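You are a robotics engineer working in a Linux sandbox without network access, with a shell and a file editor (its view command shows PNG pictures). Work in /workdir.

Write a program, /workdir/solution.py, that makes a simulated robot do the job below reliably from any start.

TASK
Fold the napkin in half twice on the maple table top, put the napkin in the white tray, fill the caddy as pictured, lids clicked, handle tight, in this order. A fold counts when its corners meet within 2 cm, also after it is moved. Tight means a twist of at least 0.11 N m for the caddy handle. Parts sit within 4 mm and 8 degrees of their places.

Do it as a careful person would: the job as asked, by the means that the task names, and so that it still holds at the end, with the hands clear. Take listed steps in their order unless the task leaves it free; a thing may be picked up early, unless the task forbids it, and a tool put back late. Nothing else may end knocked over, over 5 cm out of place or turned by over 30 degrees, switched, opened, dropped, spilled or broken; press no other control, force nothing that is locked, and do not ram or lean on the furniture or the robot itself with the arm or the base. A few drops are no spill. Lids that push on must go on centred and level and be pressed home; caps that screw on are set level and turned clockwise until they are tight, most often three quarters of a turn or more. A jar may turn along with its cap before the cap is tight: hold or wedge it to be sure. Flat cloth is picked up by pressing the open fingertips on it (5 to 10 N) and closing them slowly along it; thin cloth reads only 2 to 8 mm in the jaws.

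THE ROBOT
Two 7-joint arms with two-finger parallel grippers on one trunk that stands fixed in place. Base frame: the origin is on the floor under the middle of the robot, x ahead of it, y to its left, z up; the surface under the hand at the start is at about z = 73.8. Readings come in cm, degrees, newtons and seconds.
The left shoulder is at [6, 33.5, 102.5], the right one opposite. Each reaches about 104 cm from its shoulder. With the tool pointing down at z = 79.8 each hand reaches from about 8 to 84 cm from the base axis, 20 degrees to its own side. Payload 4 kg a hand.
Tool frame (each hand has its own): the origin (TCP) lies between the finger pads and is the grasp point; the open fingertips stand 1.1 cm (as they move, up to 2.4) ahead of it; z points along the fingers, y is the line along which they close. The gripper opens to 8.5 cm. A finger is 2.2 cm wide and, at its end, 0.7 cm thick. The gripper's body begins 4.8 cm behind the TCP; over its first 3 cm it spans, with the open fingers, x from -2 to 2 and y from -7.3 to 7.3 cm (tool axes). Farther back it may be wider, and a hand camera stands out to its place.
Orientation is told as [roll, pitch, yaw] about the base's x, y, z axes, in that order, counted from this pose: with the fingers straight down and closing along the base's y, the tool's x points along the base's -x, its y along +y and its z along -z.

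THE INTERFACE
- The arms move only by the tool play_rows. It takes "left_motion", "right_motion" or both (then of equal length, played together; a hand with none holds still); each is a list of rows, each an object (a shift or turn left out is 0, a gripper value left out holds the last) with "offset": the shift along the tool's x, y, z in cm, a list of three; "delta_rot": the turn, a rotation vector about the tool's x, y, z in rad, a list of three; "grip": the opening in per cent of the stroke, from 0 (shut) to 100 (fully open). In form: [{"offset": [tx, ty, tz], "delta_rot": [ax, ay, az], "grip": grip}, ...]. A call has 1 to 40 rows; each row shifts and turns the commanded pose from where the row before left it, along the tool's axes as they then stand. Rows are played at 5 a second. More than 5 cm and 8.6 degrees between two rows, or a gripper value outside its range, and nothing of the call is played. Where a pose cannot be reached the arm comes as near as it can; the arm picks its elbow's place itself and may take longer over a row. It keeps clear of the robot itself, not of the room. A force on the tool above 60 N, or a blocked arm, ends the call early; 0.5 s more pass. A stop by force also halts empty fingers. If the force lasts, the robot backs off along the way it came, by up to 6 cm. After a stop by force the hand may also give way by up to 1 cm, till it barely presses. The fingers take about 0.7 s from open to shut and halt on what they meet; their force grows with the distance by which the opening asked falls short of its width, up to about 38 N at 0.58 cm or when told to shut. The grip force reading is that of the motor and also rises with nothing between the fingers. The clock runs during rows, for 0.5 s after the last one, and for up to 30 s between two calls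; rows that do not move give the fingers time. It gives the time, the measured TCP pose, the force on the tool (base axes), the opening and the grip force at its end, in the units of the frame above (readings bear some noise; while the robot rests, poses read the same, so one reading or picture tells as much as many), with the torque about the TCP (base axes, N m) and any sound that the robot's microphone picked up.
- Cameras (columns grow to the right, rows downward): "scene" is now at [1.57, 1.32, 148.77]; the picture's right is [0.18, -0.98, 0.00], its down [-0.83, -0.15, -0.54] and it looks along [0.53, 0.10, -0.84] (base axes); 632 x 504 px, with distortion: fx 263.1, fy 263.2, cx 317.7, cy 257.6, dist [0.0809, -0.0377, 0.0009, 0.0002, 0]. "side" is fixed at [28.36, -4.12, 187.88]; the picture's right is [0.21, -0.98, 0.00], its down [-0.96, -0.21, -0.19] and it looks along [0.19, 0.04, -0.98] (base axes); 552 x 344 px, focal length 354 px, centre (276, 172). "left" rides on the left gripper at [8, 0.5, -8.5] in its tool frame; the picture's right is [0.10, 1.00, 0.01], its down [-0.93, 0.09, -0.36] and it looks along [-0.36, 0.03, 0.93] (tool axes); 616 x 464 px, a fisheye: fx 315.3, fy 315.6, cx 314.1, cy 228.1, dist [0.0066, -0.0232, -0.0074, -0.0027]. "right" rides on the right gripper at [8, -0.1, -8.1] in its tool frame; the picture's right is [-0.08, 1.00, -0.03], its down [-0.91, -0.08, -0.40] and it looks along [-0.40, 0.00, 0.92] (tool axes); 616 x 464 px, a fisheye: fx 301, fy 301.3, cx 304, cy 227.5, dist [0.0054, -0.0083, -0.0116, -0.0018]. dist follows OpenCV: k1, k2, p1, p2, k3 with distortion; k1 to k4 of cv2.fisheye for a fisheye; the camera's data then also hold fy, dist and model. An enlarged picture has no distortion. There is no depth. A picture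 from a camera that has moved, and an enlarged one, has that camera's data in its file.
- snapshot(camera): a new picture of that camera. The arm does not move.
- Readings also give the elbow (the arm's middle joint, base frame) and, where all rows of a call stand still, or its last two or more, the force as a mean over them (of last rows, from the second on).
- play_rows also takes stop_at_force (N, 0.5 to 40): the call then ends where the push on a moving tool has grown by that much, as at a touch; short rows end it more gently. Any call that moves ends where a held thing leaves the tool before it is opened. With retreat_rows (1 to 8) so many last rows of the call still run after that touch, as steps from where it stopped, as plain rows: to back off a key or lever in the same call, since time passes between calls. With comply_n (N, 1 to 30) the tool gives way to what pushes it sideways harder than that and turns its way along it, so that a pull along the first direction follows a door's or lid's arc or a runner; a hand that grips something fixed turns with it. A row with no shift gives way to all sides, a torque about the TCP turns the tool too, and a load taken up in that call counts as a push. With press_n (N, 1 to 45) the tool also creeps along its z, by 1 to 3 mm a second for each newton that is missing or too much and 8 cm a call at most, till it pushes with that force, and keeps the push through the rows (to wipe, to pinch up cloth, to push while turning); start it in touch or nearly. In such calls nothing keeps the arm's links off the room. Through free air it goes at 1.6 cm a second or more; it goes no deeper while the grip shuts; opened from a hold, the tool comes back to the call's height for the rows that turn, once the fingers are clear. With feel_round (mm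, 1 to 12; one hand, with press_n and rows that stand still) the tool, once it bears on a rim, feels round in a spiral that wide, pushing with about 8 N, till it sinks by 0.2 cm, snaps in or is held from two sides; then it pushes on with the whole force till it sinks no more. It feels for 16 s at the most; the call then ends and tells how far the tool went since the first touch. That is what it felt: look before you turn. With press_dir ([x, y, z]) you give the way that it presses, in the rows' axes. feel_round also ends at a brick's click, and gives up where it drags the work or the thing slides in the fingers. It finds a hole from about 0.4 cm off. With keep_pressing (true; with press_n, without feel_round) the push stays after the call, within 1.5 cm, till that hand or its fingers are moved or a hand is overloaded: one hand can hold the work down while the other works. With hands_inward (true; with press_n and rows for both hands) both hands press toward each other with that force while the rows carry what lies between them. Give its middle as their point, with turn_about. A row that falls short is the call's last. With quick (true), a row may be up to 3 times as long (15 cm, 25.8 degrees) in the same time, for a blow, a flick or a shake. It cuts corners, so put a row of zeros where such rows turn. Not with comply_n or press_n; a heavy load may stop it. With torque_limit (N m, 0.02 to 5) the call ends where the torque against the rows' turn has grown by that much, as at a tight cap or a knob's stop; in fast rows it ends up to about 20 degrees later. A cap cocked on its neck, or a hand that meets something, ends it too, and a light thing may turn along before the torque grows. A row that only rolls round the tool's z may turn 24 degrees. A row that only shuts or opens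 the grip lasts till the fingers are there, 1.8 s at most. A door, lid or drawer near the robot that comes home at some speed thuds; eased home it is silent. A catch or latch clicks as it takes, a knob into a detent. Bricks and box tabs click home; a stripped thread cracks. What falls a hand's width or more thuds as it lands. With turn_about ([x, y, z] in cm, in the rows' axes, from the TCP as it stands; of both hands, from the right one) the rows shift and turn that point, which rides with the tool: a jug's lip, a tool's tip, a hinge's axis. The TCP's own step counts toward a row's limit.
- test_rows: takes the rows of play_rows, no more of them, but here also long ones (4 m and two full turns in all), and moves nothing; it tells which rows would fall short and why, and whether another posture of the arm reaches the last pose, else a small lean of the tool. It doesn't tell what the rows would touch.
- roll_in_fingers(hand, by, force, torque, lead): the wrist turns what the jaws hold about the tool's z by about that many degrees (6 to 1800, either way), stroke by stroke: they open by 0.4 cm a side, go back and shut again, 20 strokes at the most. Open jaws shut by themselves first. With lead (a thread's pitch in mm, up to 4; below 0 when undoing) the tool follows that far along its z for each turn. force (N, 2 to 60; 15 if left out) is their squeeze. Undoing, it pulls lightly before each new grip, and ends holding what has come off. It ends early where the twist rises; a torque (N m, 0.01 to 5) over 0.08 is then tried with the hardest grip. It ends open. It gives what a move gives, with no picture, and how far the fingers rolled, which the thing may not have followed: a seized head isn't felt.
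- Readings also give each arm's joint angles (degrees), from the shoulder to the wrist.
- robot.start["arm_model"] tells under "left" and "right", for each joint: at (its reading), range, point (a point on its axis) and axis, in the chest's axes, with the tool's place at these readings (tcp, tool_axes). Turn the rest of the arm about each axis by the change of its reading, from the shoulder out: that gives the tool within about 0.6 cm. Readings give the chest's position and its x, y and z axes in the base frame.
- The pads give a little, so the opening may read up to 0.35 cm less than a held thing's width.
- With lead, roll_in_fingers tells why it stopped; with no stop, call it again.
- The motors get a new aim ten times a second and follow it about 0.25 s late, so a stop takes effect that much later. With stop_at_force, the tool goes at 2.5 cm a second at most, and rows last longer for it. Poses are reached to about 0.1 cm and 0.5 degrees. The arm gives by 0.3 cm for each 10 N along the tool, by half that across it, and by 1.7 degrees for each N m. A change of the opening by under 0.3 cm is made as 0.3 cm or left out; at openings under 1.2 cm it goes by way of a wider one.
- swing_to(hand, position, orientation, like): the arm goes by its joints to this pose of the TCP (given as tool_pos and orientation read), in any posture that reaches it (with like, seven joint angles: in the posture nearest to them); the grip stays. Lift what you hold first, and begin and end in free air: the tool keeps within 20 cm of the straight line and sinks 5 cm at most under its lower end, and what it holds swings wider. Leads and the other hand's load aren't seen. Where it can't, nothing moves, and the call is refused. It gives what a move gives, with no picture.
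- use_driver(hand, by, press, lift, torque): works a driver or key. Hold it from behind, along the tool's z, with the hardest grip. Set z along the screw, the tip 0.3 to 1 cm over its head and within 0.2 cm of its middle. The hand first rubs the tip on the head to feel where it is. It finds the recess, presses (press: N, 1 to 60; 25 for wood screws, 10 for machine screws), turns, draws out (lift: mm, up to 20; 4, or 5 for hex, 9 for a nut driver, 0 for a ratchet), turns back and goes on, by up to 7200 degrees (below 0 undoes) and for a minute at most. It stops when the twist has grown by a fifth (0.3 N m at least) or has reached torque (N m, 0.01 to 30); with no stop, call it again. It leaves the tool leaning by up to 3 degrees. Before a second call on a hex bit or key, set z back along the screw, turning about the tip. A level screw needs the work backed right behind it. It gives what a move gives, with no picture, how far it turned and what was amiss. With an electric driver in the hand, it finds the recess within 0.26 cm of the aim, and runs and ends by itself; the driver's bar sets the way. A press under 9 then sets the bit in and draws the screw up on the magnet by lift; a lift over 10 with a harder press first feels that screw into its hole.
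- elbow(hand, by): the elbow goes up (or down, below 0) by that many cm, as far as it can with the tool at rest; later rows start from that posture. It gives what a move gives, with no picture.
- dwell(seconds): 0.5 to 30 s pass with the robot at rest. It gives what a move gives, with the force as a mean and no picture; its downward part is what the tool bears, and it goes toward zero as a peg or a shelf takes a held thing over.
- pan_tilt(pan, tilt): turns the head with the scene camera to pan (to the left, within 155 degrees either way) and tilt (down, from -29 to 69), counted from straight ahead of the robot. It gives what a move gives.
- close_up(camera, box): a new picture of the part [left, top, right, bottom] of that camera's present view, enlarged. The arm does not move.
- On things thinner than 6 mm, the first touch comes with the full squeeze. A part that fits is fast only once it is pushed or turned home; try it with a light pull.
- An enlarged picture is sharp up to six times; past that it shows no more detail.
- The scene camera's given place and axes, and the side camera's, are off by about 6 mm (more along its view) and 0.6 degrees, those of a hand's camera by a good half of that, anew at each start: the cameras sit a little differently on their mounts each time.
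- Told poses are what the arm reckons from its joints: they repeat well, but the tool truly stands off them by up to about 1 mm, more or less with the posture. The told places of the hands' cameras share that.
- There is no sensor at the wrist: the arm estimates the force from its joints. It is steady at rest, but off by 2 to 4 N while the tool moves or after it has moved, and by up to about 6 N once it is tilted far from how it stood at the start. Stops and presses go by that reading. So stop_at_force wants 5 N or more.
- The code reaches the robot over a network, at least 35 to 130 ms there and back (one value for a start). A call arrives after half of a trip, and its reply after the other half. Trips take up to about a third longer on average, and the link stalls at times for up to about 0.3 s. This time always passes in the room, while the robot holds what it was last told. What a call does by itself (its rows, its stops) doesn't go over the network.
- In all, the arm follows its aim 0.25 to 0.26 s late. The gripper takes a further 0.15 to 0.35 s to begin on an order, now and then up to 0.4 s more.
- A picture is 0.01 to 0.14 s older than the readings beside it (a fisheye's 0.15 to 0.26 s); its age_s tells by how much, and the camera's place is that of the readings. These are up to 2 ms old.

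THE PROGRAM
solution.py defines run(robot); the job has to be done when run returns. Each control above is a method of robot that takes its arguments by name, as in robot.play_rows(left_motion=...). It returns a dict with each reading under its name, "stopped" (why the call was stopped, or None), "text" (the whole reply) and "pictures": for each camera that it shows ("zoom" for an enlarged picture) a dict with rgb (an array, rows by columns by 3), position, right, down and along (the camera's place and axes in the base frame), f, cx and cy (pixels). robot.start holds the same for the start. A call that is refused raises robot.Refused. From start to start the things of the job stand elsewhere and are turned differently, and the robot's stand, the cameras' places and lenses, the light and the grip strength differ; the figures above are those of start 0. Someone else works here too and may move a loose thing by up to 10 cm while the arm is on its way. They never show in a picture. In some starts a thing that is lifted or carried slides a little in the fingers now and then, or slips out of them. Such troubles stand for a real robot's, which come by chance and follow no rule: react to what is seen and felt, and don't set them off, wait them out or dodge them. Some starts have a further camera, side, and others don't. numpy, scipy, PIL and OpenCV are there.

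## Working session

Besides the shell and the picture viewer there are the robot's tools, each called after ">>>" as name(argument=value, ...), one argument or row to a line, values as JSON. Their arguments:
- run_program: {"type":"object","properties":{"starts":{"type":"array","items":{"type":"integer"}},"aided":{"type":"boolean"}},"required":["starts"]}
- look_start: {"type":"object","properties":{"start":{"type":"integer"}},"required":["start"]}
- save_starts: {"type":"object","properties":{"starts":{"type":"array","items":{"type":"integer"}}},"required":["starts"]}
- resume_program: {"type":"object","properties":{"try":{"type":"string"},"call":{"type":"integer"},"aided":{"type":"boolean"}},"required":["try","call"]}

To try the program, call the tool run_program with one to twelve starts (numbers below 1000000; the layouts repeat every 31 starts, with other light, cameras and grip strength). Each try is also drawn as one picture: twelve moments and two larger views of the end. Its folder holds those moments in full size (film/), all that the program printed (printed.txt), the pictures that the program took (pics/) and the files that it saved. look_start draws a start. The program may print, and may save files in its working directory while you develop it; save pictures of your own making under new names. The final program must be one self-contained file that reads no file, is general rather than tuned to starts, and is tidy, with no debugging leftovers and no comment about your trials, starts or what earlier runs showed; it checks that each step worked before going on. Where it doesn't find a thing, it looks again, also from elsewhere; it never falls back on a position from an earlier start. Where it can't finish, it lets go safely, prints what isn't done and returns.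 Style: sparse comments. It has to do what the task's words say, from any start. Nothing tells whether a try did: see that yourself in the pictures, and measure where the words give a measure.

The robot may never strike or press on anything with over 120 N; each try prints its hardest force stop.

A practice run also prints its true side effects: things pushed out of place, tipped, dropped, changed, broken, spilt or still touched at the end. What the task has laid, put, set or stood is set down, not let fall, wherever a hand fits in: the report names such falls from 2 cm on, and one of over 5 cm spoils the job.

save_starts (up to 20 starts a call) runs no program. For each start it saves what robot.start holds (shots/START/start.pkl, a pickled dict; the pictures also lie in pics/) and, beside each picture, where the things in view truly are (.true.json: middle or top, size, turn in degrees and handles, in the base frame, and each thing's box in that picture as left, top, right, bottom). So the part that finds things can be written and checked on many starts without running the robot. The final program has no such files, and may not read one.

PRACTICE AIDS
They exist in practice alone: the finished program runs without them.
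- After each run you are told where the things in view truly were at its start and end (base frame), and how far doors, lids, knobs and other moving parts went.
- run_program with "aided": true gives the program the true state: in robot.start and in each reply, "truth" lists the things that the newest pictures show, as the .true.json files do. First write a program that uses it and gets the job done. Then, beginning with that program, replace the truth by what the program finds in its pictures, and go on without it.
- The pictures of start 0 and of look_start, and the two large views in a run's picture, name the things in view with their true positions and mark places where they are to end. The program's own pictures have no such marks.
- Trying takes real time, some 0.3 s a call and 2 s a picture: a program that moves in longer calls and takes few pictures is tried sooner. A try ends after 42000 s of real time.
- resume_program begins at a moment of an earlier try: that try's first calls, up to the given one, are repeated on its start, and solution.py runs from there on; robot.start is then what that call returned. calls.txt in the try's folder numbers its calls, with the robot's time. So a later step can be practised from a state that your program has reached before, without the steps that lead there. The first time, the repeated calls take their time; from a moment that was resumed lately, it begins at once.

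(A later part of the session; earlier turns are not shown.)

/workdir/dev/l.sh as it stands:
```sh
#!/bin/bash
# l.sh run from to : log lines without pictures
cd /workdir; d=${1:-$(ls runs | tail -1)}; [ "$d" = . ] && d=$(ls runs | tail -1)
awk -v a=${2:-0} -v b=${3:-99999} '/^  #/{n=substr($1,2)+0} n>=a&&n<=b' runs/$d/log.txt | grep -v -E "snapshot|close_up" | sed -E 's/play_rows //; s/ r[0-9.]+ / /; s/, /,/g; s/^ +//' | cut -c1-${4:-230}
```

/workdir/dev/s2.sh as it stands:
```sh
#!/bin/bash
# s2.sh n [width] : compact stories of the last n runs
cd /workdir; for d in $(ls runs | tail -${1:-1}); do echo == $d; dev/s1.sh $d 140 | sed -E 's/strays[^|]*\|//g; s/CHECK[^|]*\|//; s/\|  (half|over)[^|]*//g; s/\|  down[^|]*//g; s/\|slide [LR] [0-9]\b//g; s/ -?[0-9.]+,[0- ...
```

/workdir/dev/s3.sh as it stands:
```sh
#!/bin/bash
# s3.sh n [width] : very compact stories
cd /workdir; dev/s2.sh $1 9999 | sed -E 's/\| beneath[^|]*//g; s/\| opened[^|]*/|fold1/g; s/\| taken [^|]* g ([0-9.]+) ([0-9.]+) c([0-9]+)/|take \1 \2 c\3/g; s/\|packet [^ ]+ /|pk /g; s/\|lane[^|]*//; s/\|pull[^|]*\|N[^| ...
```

>>> run_program(
  starts=[30,2,4,6,9,11,13,15,16,18],
  aided=true,
)

```text
start 30: the program ran to its end; ended at 811 s after 393 calls; force stops 0; side effects: ws jar yellow on the floor; picture: runs/120_start30/film.png
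truly, at the start (base frame, cm): napkin middle [50.8, 47.1, 75.7], its own corners [[40.6, 48.2, 73.6], [46.3, 45.5, 73.6], [64.8, 47.0, 73.6], [46.3, 44.9, 73.6]], 24% lying open; maple table top top [32.9, 80.8, 73.5], turned -47.0 degrees; tray top [34.7, 68.3, 73.9], turned -26.0 degrees; sprinkle caddy middle [72.6, 34.2, 75.3], turned -56.0 degrees; pink sprinkle shaker middle [59.9, 29.0, 76.5], turned 37.0 degrees; blue sprinkle shaker middle [61.3, 22.6, 76.5], turned -154.0 degrees; yellow sprinkle shaker middle [54.8, 12.1, 76.5], turned 54.0 degrees; purple sprinkle shaker middle [40.5, 35.0, 76.5], turned 31.0 degrees; pink shaker lid middle [66.0, 5.3, 74.2], turned -77.0 degrees; blue shaker lid middle [42.0, 27.7, 74.2], turned 92.0 degrees; yellow shaker lid middle [55.9, 20.0, 74.2], turned -132.0 degrees; purple shaker lid middle [63.5, 13.8, 74.2], turned 139.0 degrees; caddy handle middle [80.2, 24.0, 74.9], turned -154.0 degrees; white tray middle [34.7, 68.3, 74.5], turned -26.0 degrees
truly, at the end (base frame, cm): napkin middle [47.5, 41.5, 73.9], its own corners [[25.9, 40.8, 73.6], [50.4, 21.1, 73.6], [58.7, 33.5, 73.7], [41.1, 57.7, 76.5]], 72% lying open; maple table top top [32.9, 80.8, 73.5], turned -47.0 degrees; tray top [34.7, 68.3, 73.9], turned -26.0 degrees; sprinkle caddy middle [70.6, 39.1, 75.3], turned -55.0 degrees; pink sprinkle shaker middle [64.6, 19.0, 76.5], turned 41.0 degrees; blue sprinkle shaker middle [61.3, 22.6, 76.5], turned -154.0 degrees; yellow sprinkle shaker middle [-58.4, 4.6, 1.3], turned -129.0 degrees; purple sprinkle shaker middle [70.7, 12.4, 76.5], turned -117.0 degrees; pink shaker lid middle [66.0, 5.3, 74.2], turned -77.0 degrees; blue shaker lid middle [69.5, 19.6, 74.2], turned 65.0 degrees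; yellow shaker lid middle [55.9, 20.0, 74.2], turned -132.0 degrees; purple shaker lid middle [63.5, 13.8, 74.2], turned 139.0 degrees; caddy handle middle [80.2, 24.0, 74.9], turned -154.0 degrees; white pack middle [5.8, 74.0, 74.6], turned -62.0 degrees; pink pack middle [2.7, 81.0, 74.6], turned -45.0 degrees; blue pack middle [21.3, 82.2, 74.6], turned 0.0 degrees

start 2: the program ran to its end; ended at 890 s after 449 calls; force stops 0; side effects: none; picture: runs/120_start2/film.png
truly, at the start (base frame, cm): napkin middle [61.0, 0.1, 77.2], its own corners [[48.8, 4.3, 74.8], [56.3, 0.8, 74.8], [73.1, 1.4, 74.8], [55.2, 0.4, 80.4]], 21% lying open; maple table top top [68.7, 38.9, 74.8], turned -83.0 degrees; tray top [66.0, 29.1, 75.2], turned -122.0 degrees; sprinkle caddy middle [68.1, -23.0, 76.6], turned -84.0 degrees; pink sprinkle shaker middle [45.2, -22.7, 77.8], turned -102.0 degrees; blue sprinkle shaker middle [57.3, -37.1, 77.8], turned -180.0 degrees; yellow sprinkle shaker middle [72.4, -34.2, 77.8], turned -162.0 degrees; purple sprinkle shaker middle [53.8, -32.0, 77.8], turned 42.0 degrees; pink shaker lid middle [62.8, -41.1, 75.5], turned 45.0 degrees; blue shaker lid middle [51.3, -41.9, 75.5], turned -72.0 degrees; yellow shaker lid middle [79.3, -39.9, 75.5], turned -125.0 degrees; purple shaker lid middle [58.6, -12.7, 75.5], turned 17.0 degrees; caddy handle middle [77.9, -22.4, 76.2], turned 101.0 degrees; white tray middle [66.0, 29.1, 75.8], turned -122.0 degrees; white pack middle [45.2, 42.4, 75.8], turned -113.0 degrees
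truly, at the end (base frame, cm): napkin middle [66.9, 28.6, 75.5], its own corners [[64.1, 39.1, 75.8], [63.7, 38.1, 76.1], [64.1, 39.2, 75.2], [64.2, 39.5, 75.6]], 27% lying open; maple table top top [68.7, 38.9, 74.8], turned -83.0 degrees; tray top [66.1, 29.3, 75.2], turned -122.0 degrees; sprinkle caddy middle [67.9, -22.5, 76.6], turned -89.0 degrees; pink sprinkle shaker middle [64.5, -19.0, 78.6], turned -165.0 degrees; blue sprinkle shaker middle [64.5, -25.9, 78.6], turned -150.0 degrees; yellow sprinkle shaker middle [71.3, -19.1, 78.6], turned -152.0 degrees; purple sprinkle shaker middle [71.4, -25.7, 78.6], turned 42.0 degrees; pink shaker lid middle [64.5, -19.0, 81.6], turned 5.0 degrees; blue shaker lid middle [64.5, -25.9, 81.6], turned -22.0 degrees; yellow shaker lid middle [71.3, -19.1, 81.6], turned -85.0 degrees; purple shaker lid middle [71.4, -25.7, 81.6], turned -127.0 degrees; caddy handle middle [67.9, -22.5, 81.8], turned 71.0 degrees; pink pack middle [44.7, 57.2, 75.8], turned -81.0 degrees; white pack middle [45.2, 42.4, 75.8], turned -113.0 degrees; pink pretzel box left front ear middle [40.6, 70.8, 74.9], turned to -0.0 degrees (shut 90.0, open 0.0)
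truly, parts that move: pink pretzel box left front ear turns from 90 (shut) to 0 (open) degrees: -0 at the start, -0 to -0 on the way, -0 at the end

start 4: the program ran to its end; ended at 966 s after 524 calls; force stops 0; side effects: none; picture: runs/120_start4/film.png
truly, at the start (base frame, cm): napkin middle [60.5, -7.7, 76.7], its own corners [[59.4, 5.2, 76.0], [56.6, -3.8, 74.6], [70.0, -18.1, 74.6], [56.6, -7.2, 76.9]], 22% lying open; maple table top top [73.9, 27.3, 74.6], turned -94.0 degrees; tray top [54.9, 19.1, 75.0], turned -87.0 degrees; sprinkle caddy middle [61.1, -32.4, 76.4], turned -84.0 degrees; pink sprinkle shaker middle [60.9, -46.1, 77.6], turned 173.0 degrees; blue sprinkle shaker middle [71.9, -46.3, 77.6], turned -165.0 degrees; yellow sprinkle shaker middle [43.3, -36.5, 77.6], turned -168.0 degrees; purple sprinkle shaker middle [47.9, -48.3, 77.6], turned 100.0 degrees; pink shaker lid middle [36.2, -31.5, 75.3], turned 95.0 degrees; blue shaker lid middle [54.4, -50.7, 75.3], turned 52.0 degrees; yellow shaker lid middle [41.5, -42.3, 75.3], turned -55.0 degrees; purple shaker lid middle [51.3, -10.6, 75.3], turned -59.0 degrees; caddy handle middle [45.1, -25.3, 76.0], turned 67.0 degrees; white tray middle [54.9, 19.1, 75.6], turned -87.0 degrees
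truly, at the end (base frame, cm): napkin middle [54.6, 19.0, 75.3], its own corners [[62.2, 26.7, 75.2], [61.8, 26.4, 75.0], [62.5, 26.2, 75.0], [62.7, 26.7, 75.1]], 27% lying open; maple table top top [73.9, 27.3, 74.6], turned -94.0 degrees; tray top [55.4, 19.3, 75.0], turned -86.0 degrees; sprinkle caddy middle [61.1, -32.5, 76.4], turned -83.0 degrees; pink sprinkle shaker middle [57.3, -29.5, 78.4], turned 153.0 degrees; blue sprinkle shaker middle [58.2, -36.3, 78.4], turned -125.0 degrees; yellow sprinkle shaker middle [64.2, -28.7, 78.4], turned -103.0 degrees; purple sprinkle shaker middle [65.0, -35.5, 78.4], turned 49.0 degrees; pink shaker lid middle [57.3, -29.5, 81.4], turned 50.0 degrees; blue shaker lid middle [58.2, -36.3, 81.4], turned 112.0 degrees; yellow shaker lid middle [64.2, -28.7, 81.4], turned 4.0 degrees; purple shaker lid middle [65.0, -35.5, 81.4], turned -113.0 degrees; caddy handle middle [61.1, -32.5, 81.6], turned 25.0 degrees; white pack middle [49.6, 39.6, 75.6], turned -101.0 degrees; pink pack middle [53.7, 49.8, 75.6], turned -92.0 degrees; pink pretzel box left front ear middle [52.1, 63.9, 74.7], turned to -0.0 degrees (shut 90.0, open 0.0)
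truly, parts that move: pink pretzel box left front ear turns from 90 (shut) to 0 (open) degrees: -0 at the start, -0 to -0 on the way, -0 at the end

start 6: the program ran to its end; ended at 856 s after 453 calls; force stops 0; side effects: none; picture: runs/120_start6/film.png
truly, at the start (base frame, cm): napkin middle [58.9, 5.9, 75.9], its own corners [[52.3, 17.0, 74.8], [53.7, 6.8, 73.4], [70.4, -3.4, 73.4], [56.5, 7.3, 77.1]], 22% lying open; maple table top top [73.5, 42.6, 73.3], turned -90.0 degrees; tray top [66.1, 30.3, 73.7], turned -80.0 degrees; sprinkle caddy middle [72.4, -17.9, 75.1], turned -84.0 degrees; pink sprinkle shaker middle [50.9, -23.3, 76.3], turned 61.0 degrees; blue sprinkle shaker middle [53.5, -30.8, 76.3], turned 17.0 degrees; yellow sprinkle shaker middle [79.4, -28.9, 76.3], turned 6.0 degrees; purple sprinkle shaker middle [69.3, -34.1, 76.3], turned -74.0 degrees; pink shaker lid middle [59.1, -16.4, 74.0], turned -172.0 degrees; blue shaker lid middle [44.0, -18.3, 74.0], turned -54.0 degrees; yellow shaker lid middle [55.7, -25.9, 74.0], turned 19.0 degrees; purple shaker lid middle [46.3, -33.0, 74.0], turned 26.0 degrees; caddy handle middle [52.4, -5.2, 74.7], turned -102.0 degrees; white tray middle [66.1, 30.3, 74.3], turned -80.0 degrees
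truly, at the end (base frame, cm): napkin middle [67.3, 29.7, 74.2], its own corners [[73.1, 38.3, 75.1], [72.8, 38.6, 75.2], [72.8, 37.9, 76.8], [72.3, 38.7, 76.5]], 25% lying open; maple table top top [73.5, 42.6, 73.3], turned -90.0 degrees; tray top [81.1, 37.6, 73.7], turned -79.0 degrees; sprinkle caddy middle [72.2, -17.6, 75.1], turned -91.0 degrees; pink sprinkle shaker middle [68.9, -14.2, 77.1], turned 30.0 degrees; blue sprinkle shaker middle [68.8, -21.0, 77.1], turned 48.0 degrees; yellow sprinkle shaker middle [75.7, -14.3, 77.1], turned 55.0 degrees; purple sprinkle shaker middle [75.6, -21.1, 77.1], turned -112.0 degrees; pink shaker lid middle [68.9, -14.2, 80.1], turned 127.0 degrees; blue shaker lid middle [68.8, -21.0, 80.1], turned -43.0 degrees; yellow shaker lid middle [75.7, -14.3, 80.1], turned 49.0 degrees; purple shaker lid middle [75.6, -21.1, 80.1], turned -34.0 degrees; caddy handle middle [72.2, -17.6, 80.3], turned 47.0 degrees; white pack middle [45.7, 54.7, 74.4], turned -105.0 degrees; pink pack middle [51.6, 63.5, 74.4], turned -88.0 degrees; pink pretzel box left front ear middle [49.0, 77.5, 73.4], turned to -0.0 degrees (shut 90.0, open 0.0)
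truly, parts that move: pink pretzel box left front ear turns from 90 (shut) to 0 (open) degrees: -0 at the start, -0 to -0 on the way, -0 at the end

start 9: the program ran to its end; ended at 820 s after 446 calls; force stops 0; side effects: none; picture: runs/120_start9/film.png
truly, at the start (base frame, cm): napkin middle [59.3, 2.1, 76.9], its own corners [[48.1, 8.6, 75.0], [50.7, 5.7, 75.0], [74.0, -0.5, 75.0], [53.2, 0.5, 76.3]], 27% lying open; maple table top top [70.7, 41.4, 75.0], turned -87.0 degrees; tray top [60.5, 32.1, 75.4], turned -51.0 degrees; sprinkle caddy middle [68.4, -21.2, 76.8], turned 166.0 degrees; pink sprinkle shaker middle [42.2, -29.1, 78.0], turned 82.0 degrees; blue sprinkle shaker middle [49.1, -4.4, 78.0], turned -25.0 degrees; yellow sprinkle shaker middle [44.4, -13.8, 78.0], turned -142.0 degrees; purple sprinkle shaker middle [48.5, -37.8, 78.0], turned 68.0 degrees; pink shaker lid middle [53.6, -19.5, 75.7], turned 82.0 degrees; blue shaker lid middle [43.2, -38.9, 75.7], turned 88.0 degrees; yellow shaker lid middle [64.7, -35.5, 75.7], turned 77.0 degrees; purple shaker lid middle [52.1, -32.0, 75.7], turned -60.0 degrees; caddy handle middle [78.6, -32.3, 76.4], turned 112.0 degrees; white tray middle [60.5, 32.1, 76.0], turned -51.0 degrees
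truly, at the end (base frame, cm): napkin middle [61.3, 32.0, 75.7], its own corners [[62.7, 42.8, 75.4], [63.5, 42.1, 75.9], [63.2, 42.7, 75.6], [62.7, 42.9, 75.5]], 27% lying open; maple table top top [70.7, 41.4, 75.0], turned -87.0 degrees; tray top [60.5, 32.1, 75.4], turned -51.0 degrees; sprinkle caddy middle [68.6, -21.1, 76.8], turned 167.0 degrees; pink sprinkle shaker middle [72.7, -18.4, 78.8], turned 92.0 degrees; blue sprinkle shaker middle [66.1, -17.0, 78.8], turned -113.0 degrees; yellow sprinkle shaker middle [71.2, -25.1, 78.8], turned 151.0 degrees; purple sprinkle shaker middle [64.6, -23.6, 78.8], turned 98.0 degrees; pink shaker lid middle [72.7, -18.4, 81.8], turned 82.0 degrees; blue shaker lid middle [66.1, -17.0, 81.8], turned 40.0 degrees; yellow shaker lid middle [71.2, -25.1, 81.8], turned 17.0 degrees; purple shaker lid middle [64.6, -23.6, 81.8], turned -40.0 degrees; caddy handle middle [68.6, -21.1, 82.0], turned 70.0 degrees; white pack middle [44.0, 54.0, 76.0], turned -114.0 degrees; pink pack middle [47.9, 61.2, 76.0], turned -85.0 degrees; pink pretzel box left front ear middle [44.7, 75.0, 75.1], turned to -0.0 degrees (shut 90.0, open 0.0)
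truly, parts that move: pink pretzel box left front ear turns from 90 (shut) to 0 (open) degrees: -0 at the start, -0 to -0 on the way, -0 at the end

start 11: the program ran to its end; ended at 717 s after 419 calls; force stops 0; side effects: ws jar yellow on the floor; picture: runs/120_start11/film.png
truly, at the start (base frame, cm): napkin middle [59.6, 5.0, 77.1], its own corners [[49.0, 8.6, 74.8], [54.5, 4.8, 74.8], [72.4, 5.4, 74.8], [56.3, 4.6, 79.9]], 22% lying open; maple table top top [69.0, 41.6, 74.7], turned -87.0 degrees; tray top [55.0, 30.3, 75.1], turned -113.0 degrees; sprinkle caddy middle [69.5, -20.1, 76.5], turned -74.0 degrees; pink sprinkle shaker middle [72.9, -30.4, 77.7], turned 167.0 degrees; blue sprinkle shaker middle [51.1, -6.8, 77.7], turned -68.0 degrees; yellow sprinkle shaker middle [40.5, -28.3, 77.7], turned -61.0 degrees; purple sprinkle shaker middle [54.7, -28.5, 77.7], turned 0.0 degrees; pink shaker lid middle [56.8, -38.9, 75.4], turned -20.0 degrees; blue shaker lid middle [46.1, -25.1, 75.4], turned -59.0 degrees; yellow shaker lid middle [47.0, -15.9, 75.4], turned 125.0 degrees; purple shaker lid middle [59.2, -12.4, 75.4], turned 132.0 degrees; caddy handle middle [76.5, -37.6, 76.1], turned 173.0 degrees; white tray middle [55.0, 30.3, 75.7], turned -113.0 degrees
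truly, at the end (base frame, cm): 
truly, parts that move: pink pretzel box left front ear turns from 90 (shut) to 0 (open) degrees: -0 at the start, -0 to -0 on the way, -0 at the end

start 13: the program ran to its end; ended at 799 s after 336 calls; force stops 0; side effects: none; picture: runs/120_start13/film.png
truly, at the start (base frame, cm): napkin middle [63.8, -14.0, 75.9], its own corners [[58.7, -1.3, 75.5], [57.7, -9.7, 73.6], [72.3, -22.2, 73.6], [61.8, -13.2, 80.7]], 20% lying open; maple table top top [74.1, 27.7, 73.5], turned -96.0 degrees; tray top [62.7, 20.3, 73.9], turned -118.0 degrees; sprinkle caddy middle [60.3, -31.7, 75.3], turned -85.0 degrees; pink sprinkle shaker middle [41.5, -27.6, 76.5], turned -138.0 degrees; blue sprinkle shaker middle [62.2, -46.5, 76.5], turned 162.0 degrees; yellow sprinkle shaker middle [43.6, -46.0, 76.5], turned 92.0 degrees; purple sprinkle shaker middle [45.1, -32.2, 76.5], turned -55.0 degrees; pink shaker lid middle [34.1, -49.8, 74.2], turned 121.0 degrees; blue shaker lid middle [38.1, -37.0, 74.2], turned -93.0 degrees; yellow shaker lid middle [54.1, -50.8, 74.2], turned -32.0 degrees; purple shaker lid middle [56.9, -43.7, 74.2], turned -7.0 degrees; caddy handle middle [69.2, -40.5, 74.9], turned 52.0 degrees
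truly, at the end (base frame, cm): napkin middle [53.3, -8.4, 73.7], its own corners [[62.7, 7.5, 74.8], [39.8, 8.4, 74.1], [36.8, -23.7, 74.0], [59.7, -23.9, 73.9]], 84% lying open; maple table top top [74.1, 27.7, 73.5], turned -96.0 degrees; tray top [62.7, 20.3, 73.9], turned -118.0 degrees; sprinkle caddy middle [60.3, -31.7, 75.3], turned -85.0 degrees; pink sprinkle shaker middle [41.5, -27.6, 76.5], turned -138.0 degrees; blue sprinkle shaker middle [62.2, -46.5, 76.5], turned 162.0 degrees; yellow sprinkle shaker middle [43.6, -46.0, 76.5], turned 92.0 degrees; purple sprinkle shaker middle [45.1, -32.2, 76.5], turned -55.0 degrees; pink shaker lid middle [34.1, -49.8, 74.2], turned 121.0 degrees; blue shaker lid middle [38.1, -37.0, 74.2], turned -93.0 degrees; yellow shaker lid middle [54.1, -50.8, 74.2], turned -32.0 degrees; purple shaker lid middle [56.9, -43.7, 74.2], turned -7.0 degrees; caddy handle middle [69.2, -40.5, 74.9], turned 52.0 degrees; pink pack middle [54.7, 50.9, 74.6], turned -94.0 degrees; white pack middle [53.8, 42.2, 74.6], turned -99.0 degrees; pink pretzel box left front ear middle [53.7, 65.1, 73.6], turned to -0.0 degrees (shut 90.0, open 0.0)
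truly, parts that move: pink pretzel box left front ear turns from 90 (shut) to 0 (open) degrees: -0 at the start, -0 to -0 on the way, -0 at the end

start 15: the program ran to its end; ended at 841 s after 449 calls; force stops 0; side effects: none; picture: runs/120_start15/film.png
truly, at the start (base frame, cm): napkin middle [68.8, 1.8, 76.1], its own corners [[61.7, 13.1, 75.3], [64.6, 4.6, 74.2], [72.8, -1.6, 76.3], [64.2, 6.8, 75.0]], 22% lying open; maple table top top [79.4, 41.4, 74.1], turned -87.0 degrees; tray top [74.5, 33.8, 74.5], turned -102.0 degrees; sprinkle caddy middle [74.8, -18.7, 75.9], turned -90.0 degrees; pink sprinkle shaker middle [80.6, -32.5, 77.1], turned -101.0 degrees; blue sprinkle shaker middle [58.5, -39.1, 77.1], turned -103.0 degrees; yellow sprinkle shaker middle [62.6, -22.9, 77.1], turned 73.0 degrees; purple sprinkle shaker middle [57.2, -31.8, 77.1], turned 86.0 degrees; pink shaker lid middle [52.8, -28.8, 74.8], turned -87.0 degrees; blue shaker lid middle [51.5, -6.8, 74.8], turned 156.0 degrees; yellow shaker lid middle [61.8, -16.0, 74.8], turned -13.0 degrees; purple shaker lid middle [76.2, -36.3, 74.8], turned 28.0 degrees; caddy handle middle [69.6, -34.9, 75.5], turned 85.0 degrees
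truly, at the end (base frame, cm): napkin middle [75.3, 33.8, 74.8], its own corners [[83.4, 39.5, 75.5], [84.3, 39.5, 75.3], [85.5, 38.6, 75.0], [84.9, 38.6, 74.7]], 27% lying open; maple table top top [79.4, 41.4, 74.1], turned -87.0 degrees; tray top [74.8, 34.2, 74.5], turned -102.0 degrees; sprinkle caddy middle [74.8, -18.8, 75.9], turned -95.0 degrees; pink sprinkle shaker middle [71.8, -15.1, 77.9], turned -141.0 degrees; blue sprinkle shaker middle [71.1, -21.7, 77.9], turned -69.0 degrees; yellow sprinkle shaker middle [78.5, -15.6, 77.9], turned 94.0 degrees; purple sprinkle shaker middle [78.0, -22.5, 77.9], turned 76.0 degrees; pink shaker lid middle [71.8, -15.1, 80.9], turned -151.0 degrees; blue shaker lid middle [71.1, -21.7, 80.9], turned 159.0 degrees; yellow shaker lid middle [78.5, -15.6, 80.9], turned 8.0 degrees; purple shaker lid middle [78.0, -22.5, 80.9], turned -12.0 degrees; caddy handle middle [74.8, -18.8, 81.1], turned 107.0 degrees; pink pack middle [56.6, 61.2, 75.2], turned -85.0 degrees; white pack middle [59.1, 47.5, 75.2], turned -138.0 degrees; pink pretzel box left front ear middle [53.4, 75.1, 74.2], turned to -0.0 degrees (shut 90.0, open 0.0)
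truly, parts that move: pink pretzel box left front ear turns from 90 (shut) to 0 (open) degrees: -0 at the start, -0 to -0 on the way, -0 at the end

start 16: the program ran to its end; ended at 897 s after 494 calls; force stops 0; side effects: none; picture: runs/120_start16/film.png
truly, at the start (base frame, cm): napkin middle [55.7, -2.0, 75.9], its own corners [[46.0, 6.4, 74.7], [49.7, -2.0, 73.7], [69.5, -4.3, 73.7], [52.5, -1.9, 75.1]], 23% lying open; maple table top top [69.9, 35.9, 73.6], turned -91.0 degrees; tray top [61.4, 28.6, 74.0], turned -77.0 degrees; sprinkle caddy middle [60.8, -32.4, 75.4], turned -86.0 degrees; pink sprinkle shaker middle [39.3, -43.0, 76.6], turned 11.0 degrees; blue sprinkle shaker middle [42.6, -30.2, 76.6], turned 117.0 degrees; yellow sprinkle shaker middle [75.8, -36.0, 76.6], turned -171.0 degrees; purple sprinkle shaker middle [49.5, -34.0, 76.6], turned 55.0 degrees; pink shaker lid middle [38.9, -22.0, 74.3], turned -95.0 degrees; blue shaker lid middle [71.2, -43.2, 74.3], turned -63.0 degrees; yellow shaker lid middle [36.7, -33.9, 74.3], turned 94.0 degrees; purple shaker lid middle [65.1, -43.4, 74.3], turned -153.0 degrees; caddy handle middle [45.4, -40.8, 75.0], turned -132.0 degrees; white tray middle [61.4, 28.6, 74.6], turned -77.0 degrees
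truly, at the end (base frame, cm): napkin middle [61.6, 27.8, 74.3], its own corners [[67.6, 36.8, 74.5], [67.8, 36.5, 74.7], [67.8, 35.9, 74.9], [67.2, 36.9, 74.1]], 26% lying open; maple table top top [69.9, 35.9, 73.6], turned -91.0 degrees; tray top [61.4, 28.6, 74.0], turned -77.0 degrees; sprinkle caddy middle [60.8, -32.3, 75.4], turned -85.0 degrees; pink sprinkle shaker middle [57.2, -29.1, 77.4], turned -10.0 degrees; blue sprinkle shaker middle [57.7, -36.0, 77.4], turned 146.0 degrees; yellow sprinkle shaker middle [63.9, -28.6, 77.4], turned -171.0 degrees; purple sprinkle shaker middle [64.5, -35.4, 77.4], turned 36.0 degrees; pink shaker lid middle [57.2, -29.1, 80.4], turned 164.0 degrees; blue shaker lid middle [57.7, -36.0, 80.4], turned -24.0 degrees; yellow shaker lid middle [63.9, -28.6, 80.4], turned 134.0 degrees; purple shaker lid middle [64.5, -35.4, 80.4], turned -143.0 degrees; caddy handle middle [60.8, -32.3, 80.6], turned 63.0 degrees; pink pack middle [48.5, 57.2, 74.7], turned -89.0 degrees; white pack middle [48.4, 48.4, 74.7], turned -94.0 degrees; pink pretzel box left front ear middle [46.2, 71.2, 73.7], turned to -0.0 degrees (shut 90.0, open 0.0)
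truly, parts that move: pink pretzel box left front ear turns from 90 (shut) to 0 (open) degrees: -0 at the start, -0 to -0 on the way, -0 at the end

start 18: the program ran to its end; ended at 726 s after 301 calls; force stops 0; side effects: none; picture: runs/120_start18/film.png
truly, at the start (base frame, cm): napkin middle [69.7, 5.4, 75.3], its own corners [[58.7, 11.1, 73.1], [64.6, 7.0, 73.1], [82.7, 4.0, 73.1], [65.9, 6.9, 79.8]], 20% lying open; maple table top top [76.7, 42.1, 73.0], turned -86.0 degrees; tray top [73.1, 31.5, 73.4], turned -75.0 degrees; sprinkle caddy middle [72.9, -18.5, 74.8], turned -173.0 degrees; pink sprinkle shaker middle [77.6, -38.3, 76.0], turned 46.0 degrees; blue sprinkle shaker middle [55.4, -32.6, 76.0], turned 86.0 degrees; yellow sprinkle shaker middle [84.3, -34.8, 76.0], turned 81.0 degrees; purple sprinkle shaker middle [69.7, -34.8, 76.0], turned 177.0 degrees; pink shaker lid middle [59.4, -10.1, 73.7], turned 171.0 degrees; blue shaker lid middle [51.7, -16.4, 73.7], turned 78.0 degrees; yellow shaker lid middle [61.8, -23.5, 73.7], turned 65.0 degrees; purple shaker lid middle [50.1, -25.7, 73.7], turned 20.0 degrees; caddy handle middle [57.2, -20.8, 74.4], turned -149.0 degrees; white tray middle [73.1, 31.5, 74.0], turned -75.0 degrees
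truly, at the end (base frame, cm): napkin middle [63.9, 7.5, 73.8], its own corners [[64.4, -1.2, 73.1], [50.1, -6.2, 73.5], [52.0, 19.7, 74.0], [64.5, 15.8, 75.5]], 58% lying open; maple table top top [76.7, 42.1, 73.0], turned -86.0 degrees; tray top [73.1, 31.5, 73.4], turned -75.0 degrees; sprinkle caddy middle [72.9, -18.5, 74.8], turned -173.0 degrees; pink sprinkle shaker middle [77.6, -38.3, 76.0], turned 46.0 degrees; blue sprinkle shaker middle [55.4, -32.6, 76.0], turned 86.0 degrees; yellow sprinkle shaker middle [84.3, -34.8, 76.0], turned 81.0 degrees; purple sprinkle shaker middle [69.7, -34.8, 76.0], turned 177.0 degrees; pink shaker lid middle [62.8, -31.6, 73.7], turned 155.0 degrees; blue shaker lid middle [73.8, -29.8, 73.7], turned 162.0 degrees; yellow shaker lid middle [61.8, -23.5, 73.7], turned 65.0 degrees; purple shaker lid middle [50.1, -25.7, 73.7], turned 20.0 degrees; caddy handle middle [57.2, -20.8, 74.4], turned -149.0 degrees; white pack middle [48.7, 50.1, 74.1], turned -99.0 degrees; pink pack middle [53.6, 61.6, 74.1], turned -84.0 degrees; blue pack middle [62.5, 49.8, 74.1], turned -48.0 degrees
truly, parts that move: pink pretzel box left front ear turns from 90 (shut) to 0 (open) degrees: -0 at the start, -0 to -0 on the way, -0 at the end
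```

```bash
cd /workdir && dev/s3.sh 10 1500
```

```text
== 120_start11
N0 0.22|Tu R 29 67|To L 37 169|PRINT 43 something is in the way where the yellow shaker was to go; trying again|PRINT 71 something is in the way where the yellow shaker was to go; looking again 1:.22|PRINT 95 something is in the way where the yellow shaker was to go; looking again 2:.22|PRINT 119 something is in the way where the yellow shaker was to go; looking again 3:.22|PRINT 143 something is in the way where the yellow shaker was to go; looking again 4:.22|PRINT 167 something is in the way where the yellow shaker was to go; looking again 5:.22|parts 8 276|L0.4 6:.22 7:.22 8:.22 9:.22|parts 8 69|R0.32 10:.22 11:.22 12:.22 13:.22|parts 8 0|R0.17 14:.22 15:.22 16:.22|L0.21|str 41.0/0.4 17:.22|R1.01|str 31.8/0.8 18:.22 19:.22 20:.22|parts 8 0|L0.53|str 31.5/0.8 21:.22|len 26.36 26.39|Tu R 29 19 22:.22|fold1 23:.22|pk 31.93 16.84 541.22 0.8  24:.22|pk 32.03 16.82 542.84 0.83|take 6.01 0.17 c375|PRINT 379 the fingers did not catch all of the overhanging corners; looking again 25:.22|pk 32.34 16.87 545.56 0.86|Tu R 29 19 26:.22|pk 32.84 16.79 547.76 0.86|take 6.01 0.17 c397|PRINT 401 the fingers did not catch all of the overhanging corners; looking again 27:.22|pk 32.88 16.84 551.72 0.87|Tu R 29 19|take 6.01 0.17 c412|PRINT 416 the fingers did not catch all of the overhanging corners; looking again 28:.22|pk 32.87 16.82 550.93 0.87|NAPKIN FAILED the napkin does not lie folded in the tray|
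== 120_start13
N0 0.2|Tu L 62 19|To L 54 132|R0.64 1:.14 2:.17|R0.52 3:.22|L0.29|str 29.8/2.1 4:.21|R0.29|str 28.5/0.9 5:.28|L0.41|str 22.0/2.2 6:.32|R0.49|str 31.0/2.4 7:.23|R0.81|str 16.2/2.2 8:.29 9:.26 10:.3|R0.43 11:.21|L0.52|carried R,2.2,92,L,3.0,1|carried R,31.5,92,L,34.8,97|PRINT 174 the arms cannot carry the napkin that way; looking again|carried R,3.9,92,L,3.8,12 12:.25|L0.2 13:.37 14:.34|R0.52|str 39.2/0.7 15:.39|L0.75|str 30.8/3.9 16:.84 17:.82 18:.89|L0.17|str 31.0/0.8 19:.82|len 25.84 26.33|Tu L 62 19 20:.8|fold1|N21 1.2,1.1,1.1|pk 31.76 16.29 522.74 0.49|R0.17 22:.34 23:.31|L0.17|str 35.3/2.3 24:.35|R0.2|str 30.7/2.8 25:.79 26:.79 27:.84|NAPKIN FAILED the napkin does not lie folded in the tray|
== 120_start15
N0 0.22|Tu R 34 34|To L 54 143|L0.48 1:.33 2:.29|R0.63|str 32.5/1.0 3:.61 4:.69|L0.48|str 30.9/0.8 5:.83|len 26.02 25.92|Tu R 36 23 6:.78|fold1 7:.7,0.7,0.4|pk 32.01 17.06 551.27 0.83 8:.7,0.7,0.5|pk 32.13 17.1 551.66 0.82|take 6.0 0.21 c121|fold2 10:.27 spr 2.0|pk 16.79 16.67 275.22 0.83|To L 54 131 11:.27 spr 1.8|pk 16.66 16.51 273.35 0.87|To L 54 131 12:.27 spr 1.9|pk 16.78 16.51 274.05 0.88|To L 54 131|take 0.27 4.53 c166|tow 122 0 13:.27 spr 2.3|pk 17.57 15.33 254. 0.82|NAPKIN DONE 383.7|hole 0.27057675|tw 0.24|slid shaker,blue array0.49,0.06,0.83|PRINT 348 the blue shaker slid in the fingers; trying again|END caddy 0.1 -5 H 0.00/7.0 S 0.11/3.8 0.11/3.8 0.19/3.8 0.09/3.8 L 0.11/6.8 0.11/6.8 0.19/6.8 0.09/6.8|
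== 120_start16
N0 0.23|Tu L 70 33|To L 40 131|L0.27|carried L,1.6,1 1:.41 2:.36|R0.36|str 40.9/1.6 3:.25|L0.57|str 31.3/3.2 4:.83 5:.83 6:.89|L0.15|str 31.5/1.1 7:.85|len 25.65 26.51 8:.91|L0.48|str 31.1/1.8 9:.84|len 26.41 26.36|Tu L 70 21 10:.77|fold1 11:.7,0.6,0.6|pk 32.04 16.34 524.2 0.89 12:.8,0.9,0.9|pk 32.2 16.37 527.8 0.89 13:.7,0.6,0.6|pk 32.09 16.42 529.06 0.9 |take 0.21 6.0 c181|fold2 15:.26 spr 1.0|pk 16.67 16.46 273.08 0.87|To L 40 119 16:.27 spr 1.6|pk 16.5 16.7 273.35 0.89|To L 40 119|take 0.27 5.97 c216|tow 106 0 17:.26 spr 1.4|pk 15.3 15.83 232.22 0.82|NAPKIN DONE 469.9|hole 0.98764396|hole 0.37554026|tw 0.35|END caddy 0.1 1 H 0.00/7.0 S 0.02/3.8 0.02/3.8 0.02/3.8 0.14/3.8 L 0.02/6.8 0.02/6.8 0.02/6.8 0.14/6.8|
== 120_start18
N0 0.2|Tu R 35 39|To L 43 147|R0.94 1:.18|L0.39|str 41.1/0.5|slipped L 2:.21|L0.62|str 19.9/2.7 3:.29 4:.23|R0.23|str 38.8/2.6 5:.24|L0.66|str 27.9/2.8 6:.55 7:.55 8:.56|L0.2|str 31.6/2.5 9:.74|len 22.85 24.56 10:.78|L0.62|slipped L|PRINT 180 the napkin slipped out of the fingers; looking again 11:.33 12:.32 13:.27 14:.3|R0.2 15:.33 16:.33|L0.35|str 41.1/2.7 17:.23|R0.66|str 16.1/2.2 18:.37 19:.31 20:.22|R0.86|str 40.9/0.8 21:.24|L0.82|str 28.6/3.2 22:.57 23:.58|NAPKIN FAILED the napkin does not lie folded in the tray|
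== 120_start2
N0 0.21|Tu R 37 48|To L 39 175|L0.25|carried L,1.6,1 1:.36 2:.32|R0.19|str 41.0/1.8 3:.26|R0.19|str 30.7/1.9 4:.8 5:.8 6:.86|L0.78|str 31.1/1.0 7:.83|len 26.04 26.31|Tu R 37 12 8:.78|fold1 9:.6,0.6,1.1|pk 32.03 16.48 532.87 0.56 10:.5,0.5,1.1|pk 32. 16.37 532.73 0.57 11:.5,0.5,1.1|pk 32.31 16.37 534.4 0.57|take 6.01 0.19 c168|fold2 13:.26 spr 1.6|pk 16.44 17.03 279.92 0.82|To L 39 139 14:.27 spr 2.1|pk 16.78 16.81 281.81 0.79|To L 39 139|take 0.28 4.5 c206|tow 128 0 15:.27 spr 1.6|pk 15.52 15.55 233.6 0.79|NAPKIN DONE 489.7|hole 0.23310025|slid handle,wooden array 0.1 ,-0.04,0.57|tw 0.21|END caddy 0.5 -5 H 0.00/7.0 S 0.08/3.8 0.15/3.8 0.08/3.8 0.17/3.8 L 0.08/6.8 0.15/6.8 0.08/6.8 0.17/6.8|
== 120_start30
N0 0.24|Tu R 31 84|To L 53 405|PRINT 32 something is in the way where the yellow shaker was to go; trying again|L0.71 1:.35 2:.33 3:.24 4:.31|PRINT 90 stopped in row 5 L hand: the held thing L the tool; the commanded pose is now the measured one; trying again|parts 8 107|L0.36 5:.31 6:.26 7:.3|parts 7 0|L0.27 8:.25 9:.2|R0.65|str 40.6/4.2 10:.23|L0.65|str 31.4/2.0 11:.69 12:.67 13:.71|parts 7 0|L0.71 14:.5 15:.4|R0.48|carried L,0.1,0,R,1.6,1|str 38.4/4.1 16:.45|R0.71|carried L,0.1,0,R,1.6,1|str 30.2/1.2 17:.81 18:.81 19:.87|parts 7 0|L0.65|str 31.4/1.3 20:.81|len 26.29 23.86 21:.83|parts 7 0|L0.2 22:.39 23:.33|R0.2|str 39.8/3.5 24:.37|L0.53|str 32.1/3.0 25:.67 26:.72|NAPKIN FAILED the napkin does not lie folded in the tray|
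== 120_start4
N0 0.22|Tu R 26 86|To L 48 125|L0.4|carried L,1.7,1 1:.37 2:.33 3:.23|R0.2|str 41.0/1.5 4:.24|L0.6|str 31.1/4.0 5:.82 6:.82 7:.88|L0.47|str 31.2/0.9 8:.83|len 26.08 26.57|Tu R 28 34 9:.78|fold1 10:.4,0.8,0.8|pk 32.17 16.31 524.74 0.9  11:.4,0.8,0.8|pk 32.27 16.43 530.35 0.91 12:.4,0.7,0.7|pk 32.12 16.45 529.42 0.91|take 6.0 0.15 c195|PRINT 199 the fingers did not catch all of the overhanging corners; looking again 13:.3,0.7,0.7|pk 32.57 16.48 532.64 0.91|Tu R 28 34 14:.3,0.7,0.7|pk 32.74 16.34 533.27 0.9 |take 6.0 0.25 c218|fold2 16:.26 spr 0.7|pk 16.39 16.73 272.41 0.82|To L 48 101 17:.26 spr 0.8|pk 16.82 16.72 274.86 0.85|To L 48 101|take 0.28 4.47 c255|tow 91 0 18:.27 spr 1.0|pk 16.92 16.24 260.84 0.85|NAPKIN DONE 553.1|hole 0.22339335|tw 0.22|END caddy 0.1 1 H 0.00/7.0 S 0.14/3.8 0.12/3.8 0.06/3.8 0.04/3.8 L 0.14/6.8 0.12/6.8 0.06/6.8 0.04/6.8|
== 120_start6
N0 0.22|Tu L 59 43|To L 43 143|L0.19 1:.32 2:.27 3:.19|R0.19|str 40.5/4.0 4:.21|R0.67|str 30.7/2.4 5:.79 6:.78 7:.84|L0.67|str 31.4/1.3 8:.82|len 26.2 26.1|Tu L 59 19 9:.79|fold1 10:.4,0.4,1.4|pk 32.1 16.71 534.38 0.89 11:.3,0.3,1.3|pk 32.13 16.68 534.67 0.88|take 0.19 6.05 c155|fold2 13:.26 spr 1.3|pk 16.57 16.93 276.26 0.87|To L 43 119 14:.27 spr 1.3|pk 16.44 16.57 273.69 0.89|To L 43 119|take 0.29 6.02 c192|tow 107 0 15:.25 spr 1.8|pk 14.88 16.59 240.68 0.35|NAPKIN DONE 431.3|hole 0.25377524|tw 0.26|slid shaker,pink array0.07,0.08,0.92|END caddy 0.4 -7 H 0.00/7.0 S 0.06/3.8 0.07/3.8 0.08/3.8 0.07/3.8 L 0.06/6.8 0.07/6.8 0.08/6.8 0.07/6.8|
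== 120_start9
N0 0.27|Tu L 60 46|To L 40 140|L0.2|carried L,1.5,1 1:.39 2:.35|R0.43|str 41.0/1.5 3:.28|L0.2|str 31.2/2.6 4:.83 5:.83 6:.89|L0.53|str 31.3/1.2 7:.83|len 26.6 25.73|Tu L 60 22 8:.78|fold1 9:.4,0.4,0.4|pk 32.07 16.45 530.37 0.9 |take 0.2 6.0 c148|fold2 11:.26 spr 1.5|pk 16.28 16.48 269.12 0.72|To L 40 116 12:.27 spr 1.9|pk 16.47 16.64 273.78 0.78|To L 40 116|take 0.32 6.0 c186|tow 102 0 13:.27 spr 1.2|pk 16.24 17.07 231.59 0.82|NAPKIN DONE 414.3|hole 0.20219755|tw 0.29|END caddy 0.2 1 H 0.00/7.0 S 0.09/3.8 0.09/3.8 0.05/3.8 0.15/3.8 L 0.09/6.8 0.09/6.8 0.05/6.8 0.15/6.8|
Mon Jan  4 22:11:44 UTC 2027
```

```bash
cd /workdir && dev/l.sh 120_start11 28 72 190; dev/l.sh 120_start11 165 200 190
```

```text
#28  t60.9 R [47.02,-15.85,77.24] [-0.2,0.1,-149.9] F[2.6,-0.1,1.8] g3.89 j[8,43,-22,106,25,36,-15] 
#30  t64.4 R [48.66,-36.18,84.2] [-0.2,0.3,-177.8] F[1.5,-3.1,1.9] g3.8 j[-18,33,-20,107,15,43,-7] 
#31 {'stop_at_force': 10} t67.4 R [48.6,-35.99,78.73] [-0.3,-0.1,-177.4] F[2.1,-0.4,1.3] g3.8 j[-16,39,-17,109,18,35,-9] 
#32 {'stop_at_force': 6} t69.5 R [48.71,-36.07,77.25] [-0.3,-0.1,-177.4] F[2.0,-1.1,1.0] g3.8 j[-15,41,-16,109,18,33,-10] stopped in row 7 (right hand): the force on the tool changed by as m
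#33  t70.5 R [48.71,-36.07,77.25] [-0.3,-0.1,-177.4] F[2.0,-1.0,0.5] g5.04 j[-15,41,-16,109,18,33,-10] 
#34  t71.7 R [48.7,-36.06,83.27] [-0.2,0.1,-177.5] F[1.7,0.0,-1.9] g5.04 j[-17,34,-19,107,15,42,-7] 
strays {'blue shaker': 0,'yellow shaker': 0,'purple lid': 1}
#35  t73.9 R [40.46,-28.29,86.96] [0.1,-0.1,-170.3] F[3.4,-2.4,-0.1] g5.31 j[-10,22,-23,119,13,41,-12] 
#37  t75.0 R [40.46,-28.29,84.49] [0.1,-0.2,-169.8] F[2.2,-0.8,2.1] g5.31 j[-9,25,-21,121,15,37,-13] 
#38 {'stop_at_force': 8} t77.6 R [40.52,-28.43,80.01] [0.1,0.2,-169.8] F[0.9,-1.4,2.6] g5.31 j[-5,31,-17,124,19,28,-16] 
#39  t79.3 R [40.52,-28.43,80.0] [0.2,0.2,-169.8] F[0.5,-1.4,2.7] g3.59 j[-5,31,-17,124,19,28,-16] 
#41  t82.8 R [63.67,-35.54,86.91] [-0.3,0.4,-177.4] F[0.6,-0.9,0.2] g3.59 j[-12,46,-18,72,14,63,-4] 
#42 {'stop_at_force': 10} t86.0 R [63.66,-35.42,81.58] [0.7,0.0,-177.9] F[2.9,-0.5,2.4] g3.53 j[-11,50,-18,75,17,57,-7] 
#43 {'stop_at_force': 6} t87.3 R [63.61,-35.4,81.28] [0.5,0.1,-177.9] F[3.3,-1.6,2.6] g3.53 j[-11,51,-18,75,17,57,-7] stopped in row 4 (right hand): the force on the tool changed by as much 
PRINT 43 something is in the way where the yellow shaker was to go; trying again
#44 dwell {'seconds': 1.0} t88.8  
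#45  t90.4 R [63.57,-35.46,93.32] [0.5,0.0,-177.9] F[1.2,-1.0,-2.0] g3.53 j[-12,43,-19,66,14,73,-5] 
#46  t93.6 R [34.23,-54.17,106.81] [-0.4,0.0,143.5] F[1.0,0.2,0.8] g3.53 j[-42,6,-6,96,0,78,0] 
#56  t104.2 R [66.57,-34.42,86.93] [0.4,0.1,-177.9] F[1.3,0.2,0.7] g3.13 j[-9,50,-17,64,15,68,-6] 
#57 {'stop_at_force': 10} t107.1 R [66.59,-34.43,82.48] [0.4,0.1,-177.4] F[0.8,-0.8,1.7] g3.13 j[-10,53,-18,67,17,62,-7] stopped in row 12 (right hand): the force on the tool changed by as m
#58 dwell {'seconds': 1.0} t108.7  
#59  t110.3 R [66.59,-34.41,94.42] [0.3,0.1,-177.4] F[2.6,-0.9,-0.8] g3.13 j[-9,47,-19,57,14,78,-4] 
#60  t113.4 R [34.18,-54.09,107.04] [0.1,0.1,143.3] F[1.5,-1.1,-0.3] g3.13 j[-44,6,-8,96,1,78,-1] 
#70  t123.9 R [62.53,-34.49,87.01] [-0.1,0.0,-177.5] F[2.8,-1.8,1.3] g3.13 j[-12,45,-19,75,15,63,-6] 
#71 {'stop_at_force': 10} t127.0 R [62.71,-34.5,82.48] [0.4,0.5,-177.5] F[1.3,-0.3,2.2] g3.13 j[-11,48,-18,78,16,56,-8] stopped in row 13 (right hand): the force on the tool changed by as mu
PRINT 71 something is in the way where the yellow shaker was to go; looking again
#72  t130.7 R [34.05,-54.04,106.97] [-0.1,-0.1,143.2] F[1.3,1.1,-1.3] g3.13 j[-42,6,-6,96,1,78,0] 
#166  t223.1 R [43.64,-32.39,87.12] [0.3,0.5,-167.6] F[2.7,0.6,2.2] g3.13 j[-15,24,-21,114,13,43,-2] 
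#167 {'stop_at_force': 10} t226.1 R [43.55,-32.33,82.45] [0.2,0.0,-167.7] F[2.9,-1.8,3.3] g3.13 j[-12,30,-18,117,16,35,-4] stopped in row 12 (right hand): the force on the tool changed by as
PRINT 167 something is in the way where the yellow shaker was to go; looking again
#168  t229.2 R [33.93,-54.04,106.97] [-0.1,0.1,143.0] F[2.2,0.9,-0.2] g0.0 j[-41,6,-4,96,0,78,0] stopped in row 10 (right hand): the held thing left the tool; the commanded pose is now the m
NAP 5 call 177 0.22
#178 dwell {'seconds': 1.0} t236.0  
#179  t236.7 R [33.93,-54.0,108.98] [-0.1,0.3,143.0] F[2.0,-0.4,-0.5] g0.0 j[-41,5,-4,93,0,82,0] stopped in row 1 (right hand): the held thing left the tool; the commanded pose is now the me
strays {'blue shaker': 0,'purple lid': 1}
#189  t246.4 R [51.14,-6.86,87.15] [0.2,0.2,-140.1] F[2.3,-1.3,-0.4] g5.21 j[13,42,-29,85,22,59,-8] 
#191  t247.6 R [51.09,-6.73,84.48] [-0.1,-0.2,-140.1] F[2.3,-2.1,-0.1] g5.21 j[14,44,-28,86,23,56,-8] 
#192 {'stop_at_force': 8} t250.2 R [51.14,-6.81,79.95] [-0.1,-0.2,-140.1] F[2.6,1.2,2.1] g5.21 j[15,48,-26,88,25,50,-10] 
#193  t251.5 R [51.14,-6.8,79.99] [-0.1,-0.2,-139.7] F[3.0,0.2,1.4] g3.59 j[15,48,-26,88,25,50,-9] 
#195  t255.4 R [63.5,-35.5,86.92] [-0.2,-0.1,-177.4] F[1.6,-1.1,1.2] g3.59 j[-13,47,-20,72,16,64,-6] 
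#196 {'stop_at_force': 10} t258.4 R [63.62,-35.48,81.53] [-0.2,-0.1,-177.9] F[2.8,-0.9,2.1] g3.59 j[-12,51,-19,75,17,57,-7] 
#197 {'stop_at_force': 6} t260.6 R [63.64,-35.47,79.97] [-0.2,-0.1,-177.4] F[0.9,0.0,4.4] g3.59 j[-12,52,-18,75,17,56,-7] stopped in row 7 (right hand): the force on the tool changed by as m
#198  t261.8 R [63.64,-35.47,79.96] [-0.2,-0.1,-177.4] F[1.0,-0.1,4.0] g4.72 j[-12,52,-18,75,17,56,-7] 
#199  t263.0 R [63.62,-35.42,85.96] [-0.2,0.0,-177.3] F[2.2,-1.8,-0.9] g4.72 j[-12,47,-19,72,16,63,-5] 
strays {'purple lid': 1}
#200  t265.4 R [59.24,-12.46,84.13] [0.2,-0.1,159.9] F[1.9,-0.6,0.1] g5.25 j[14,47,-12,75,11,59,-49] 
```

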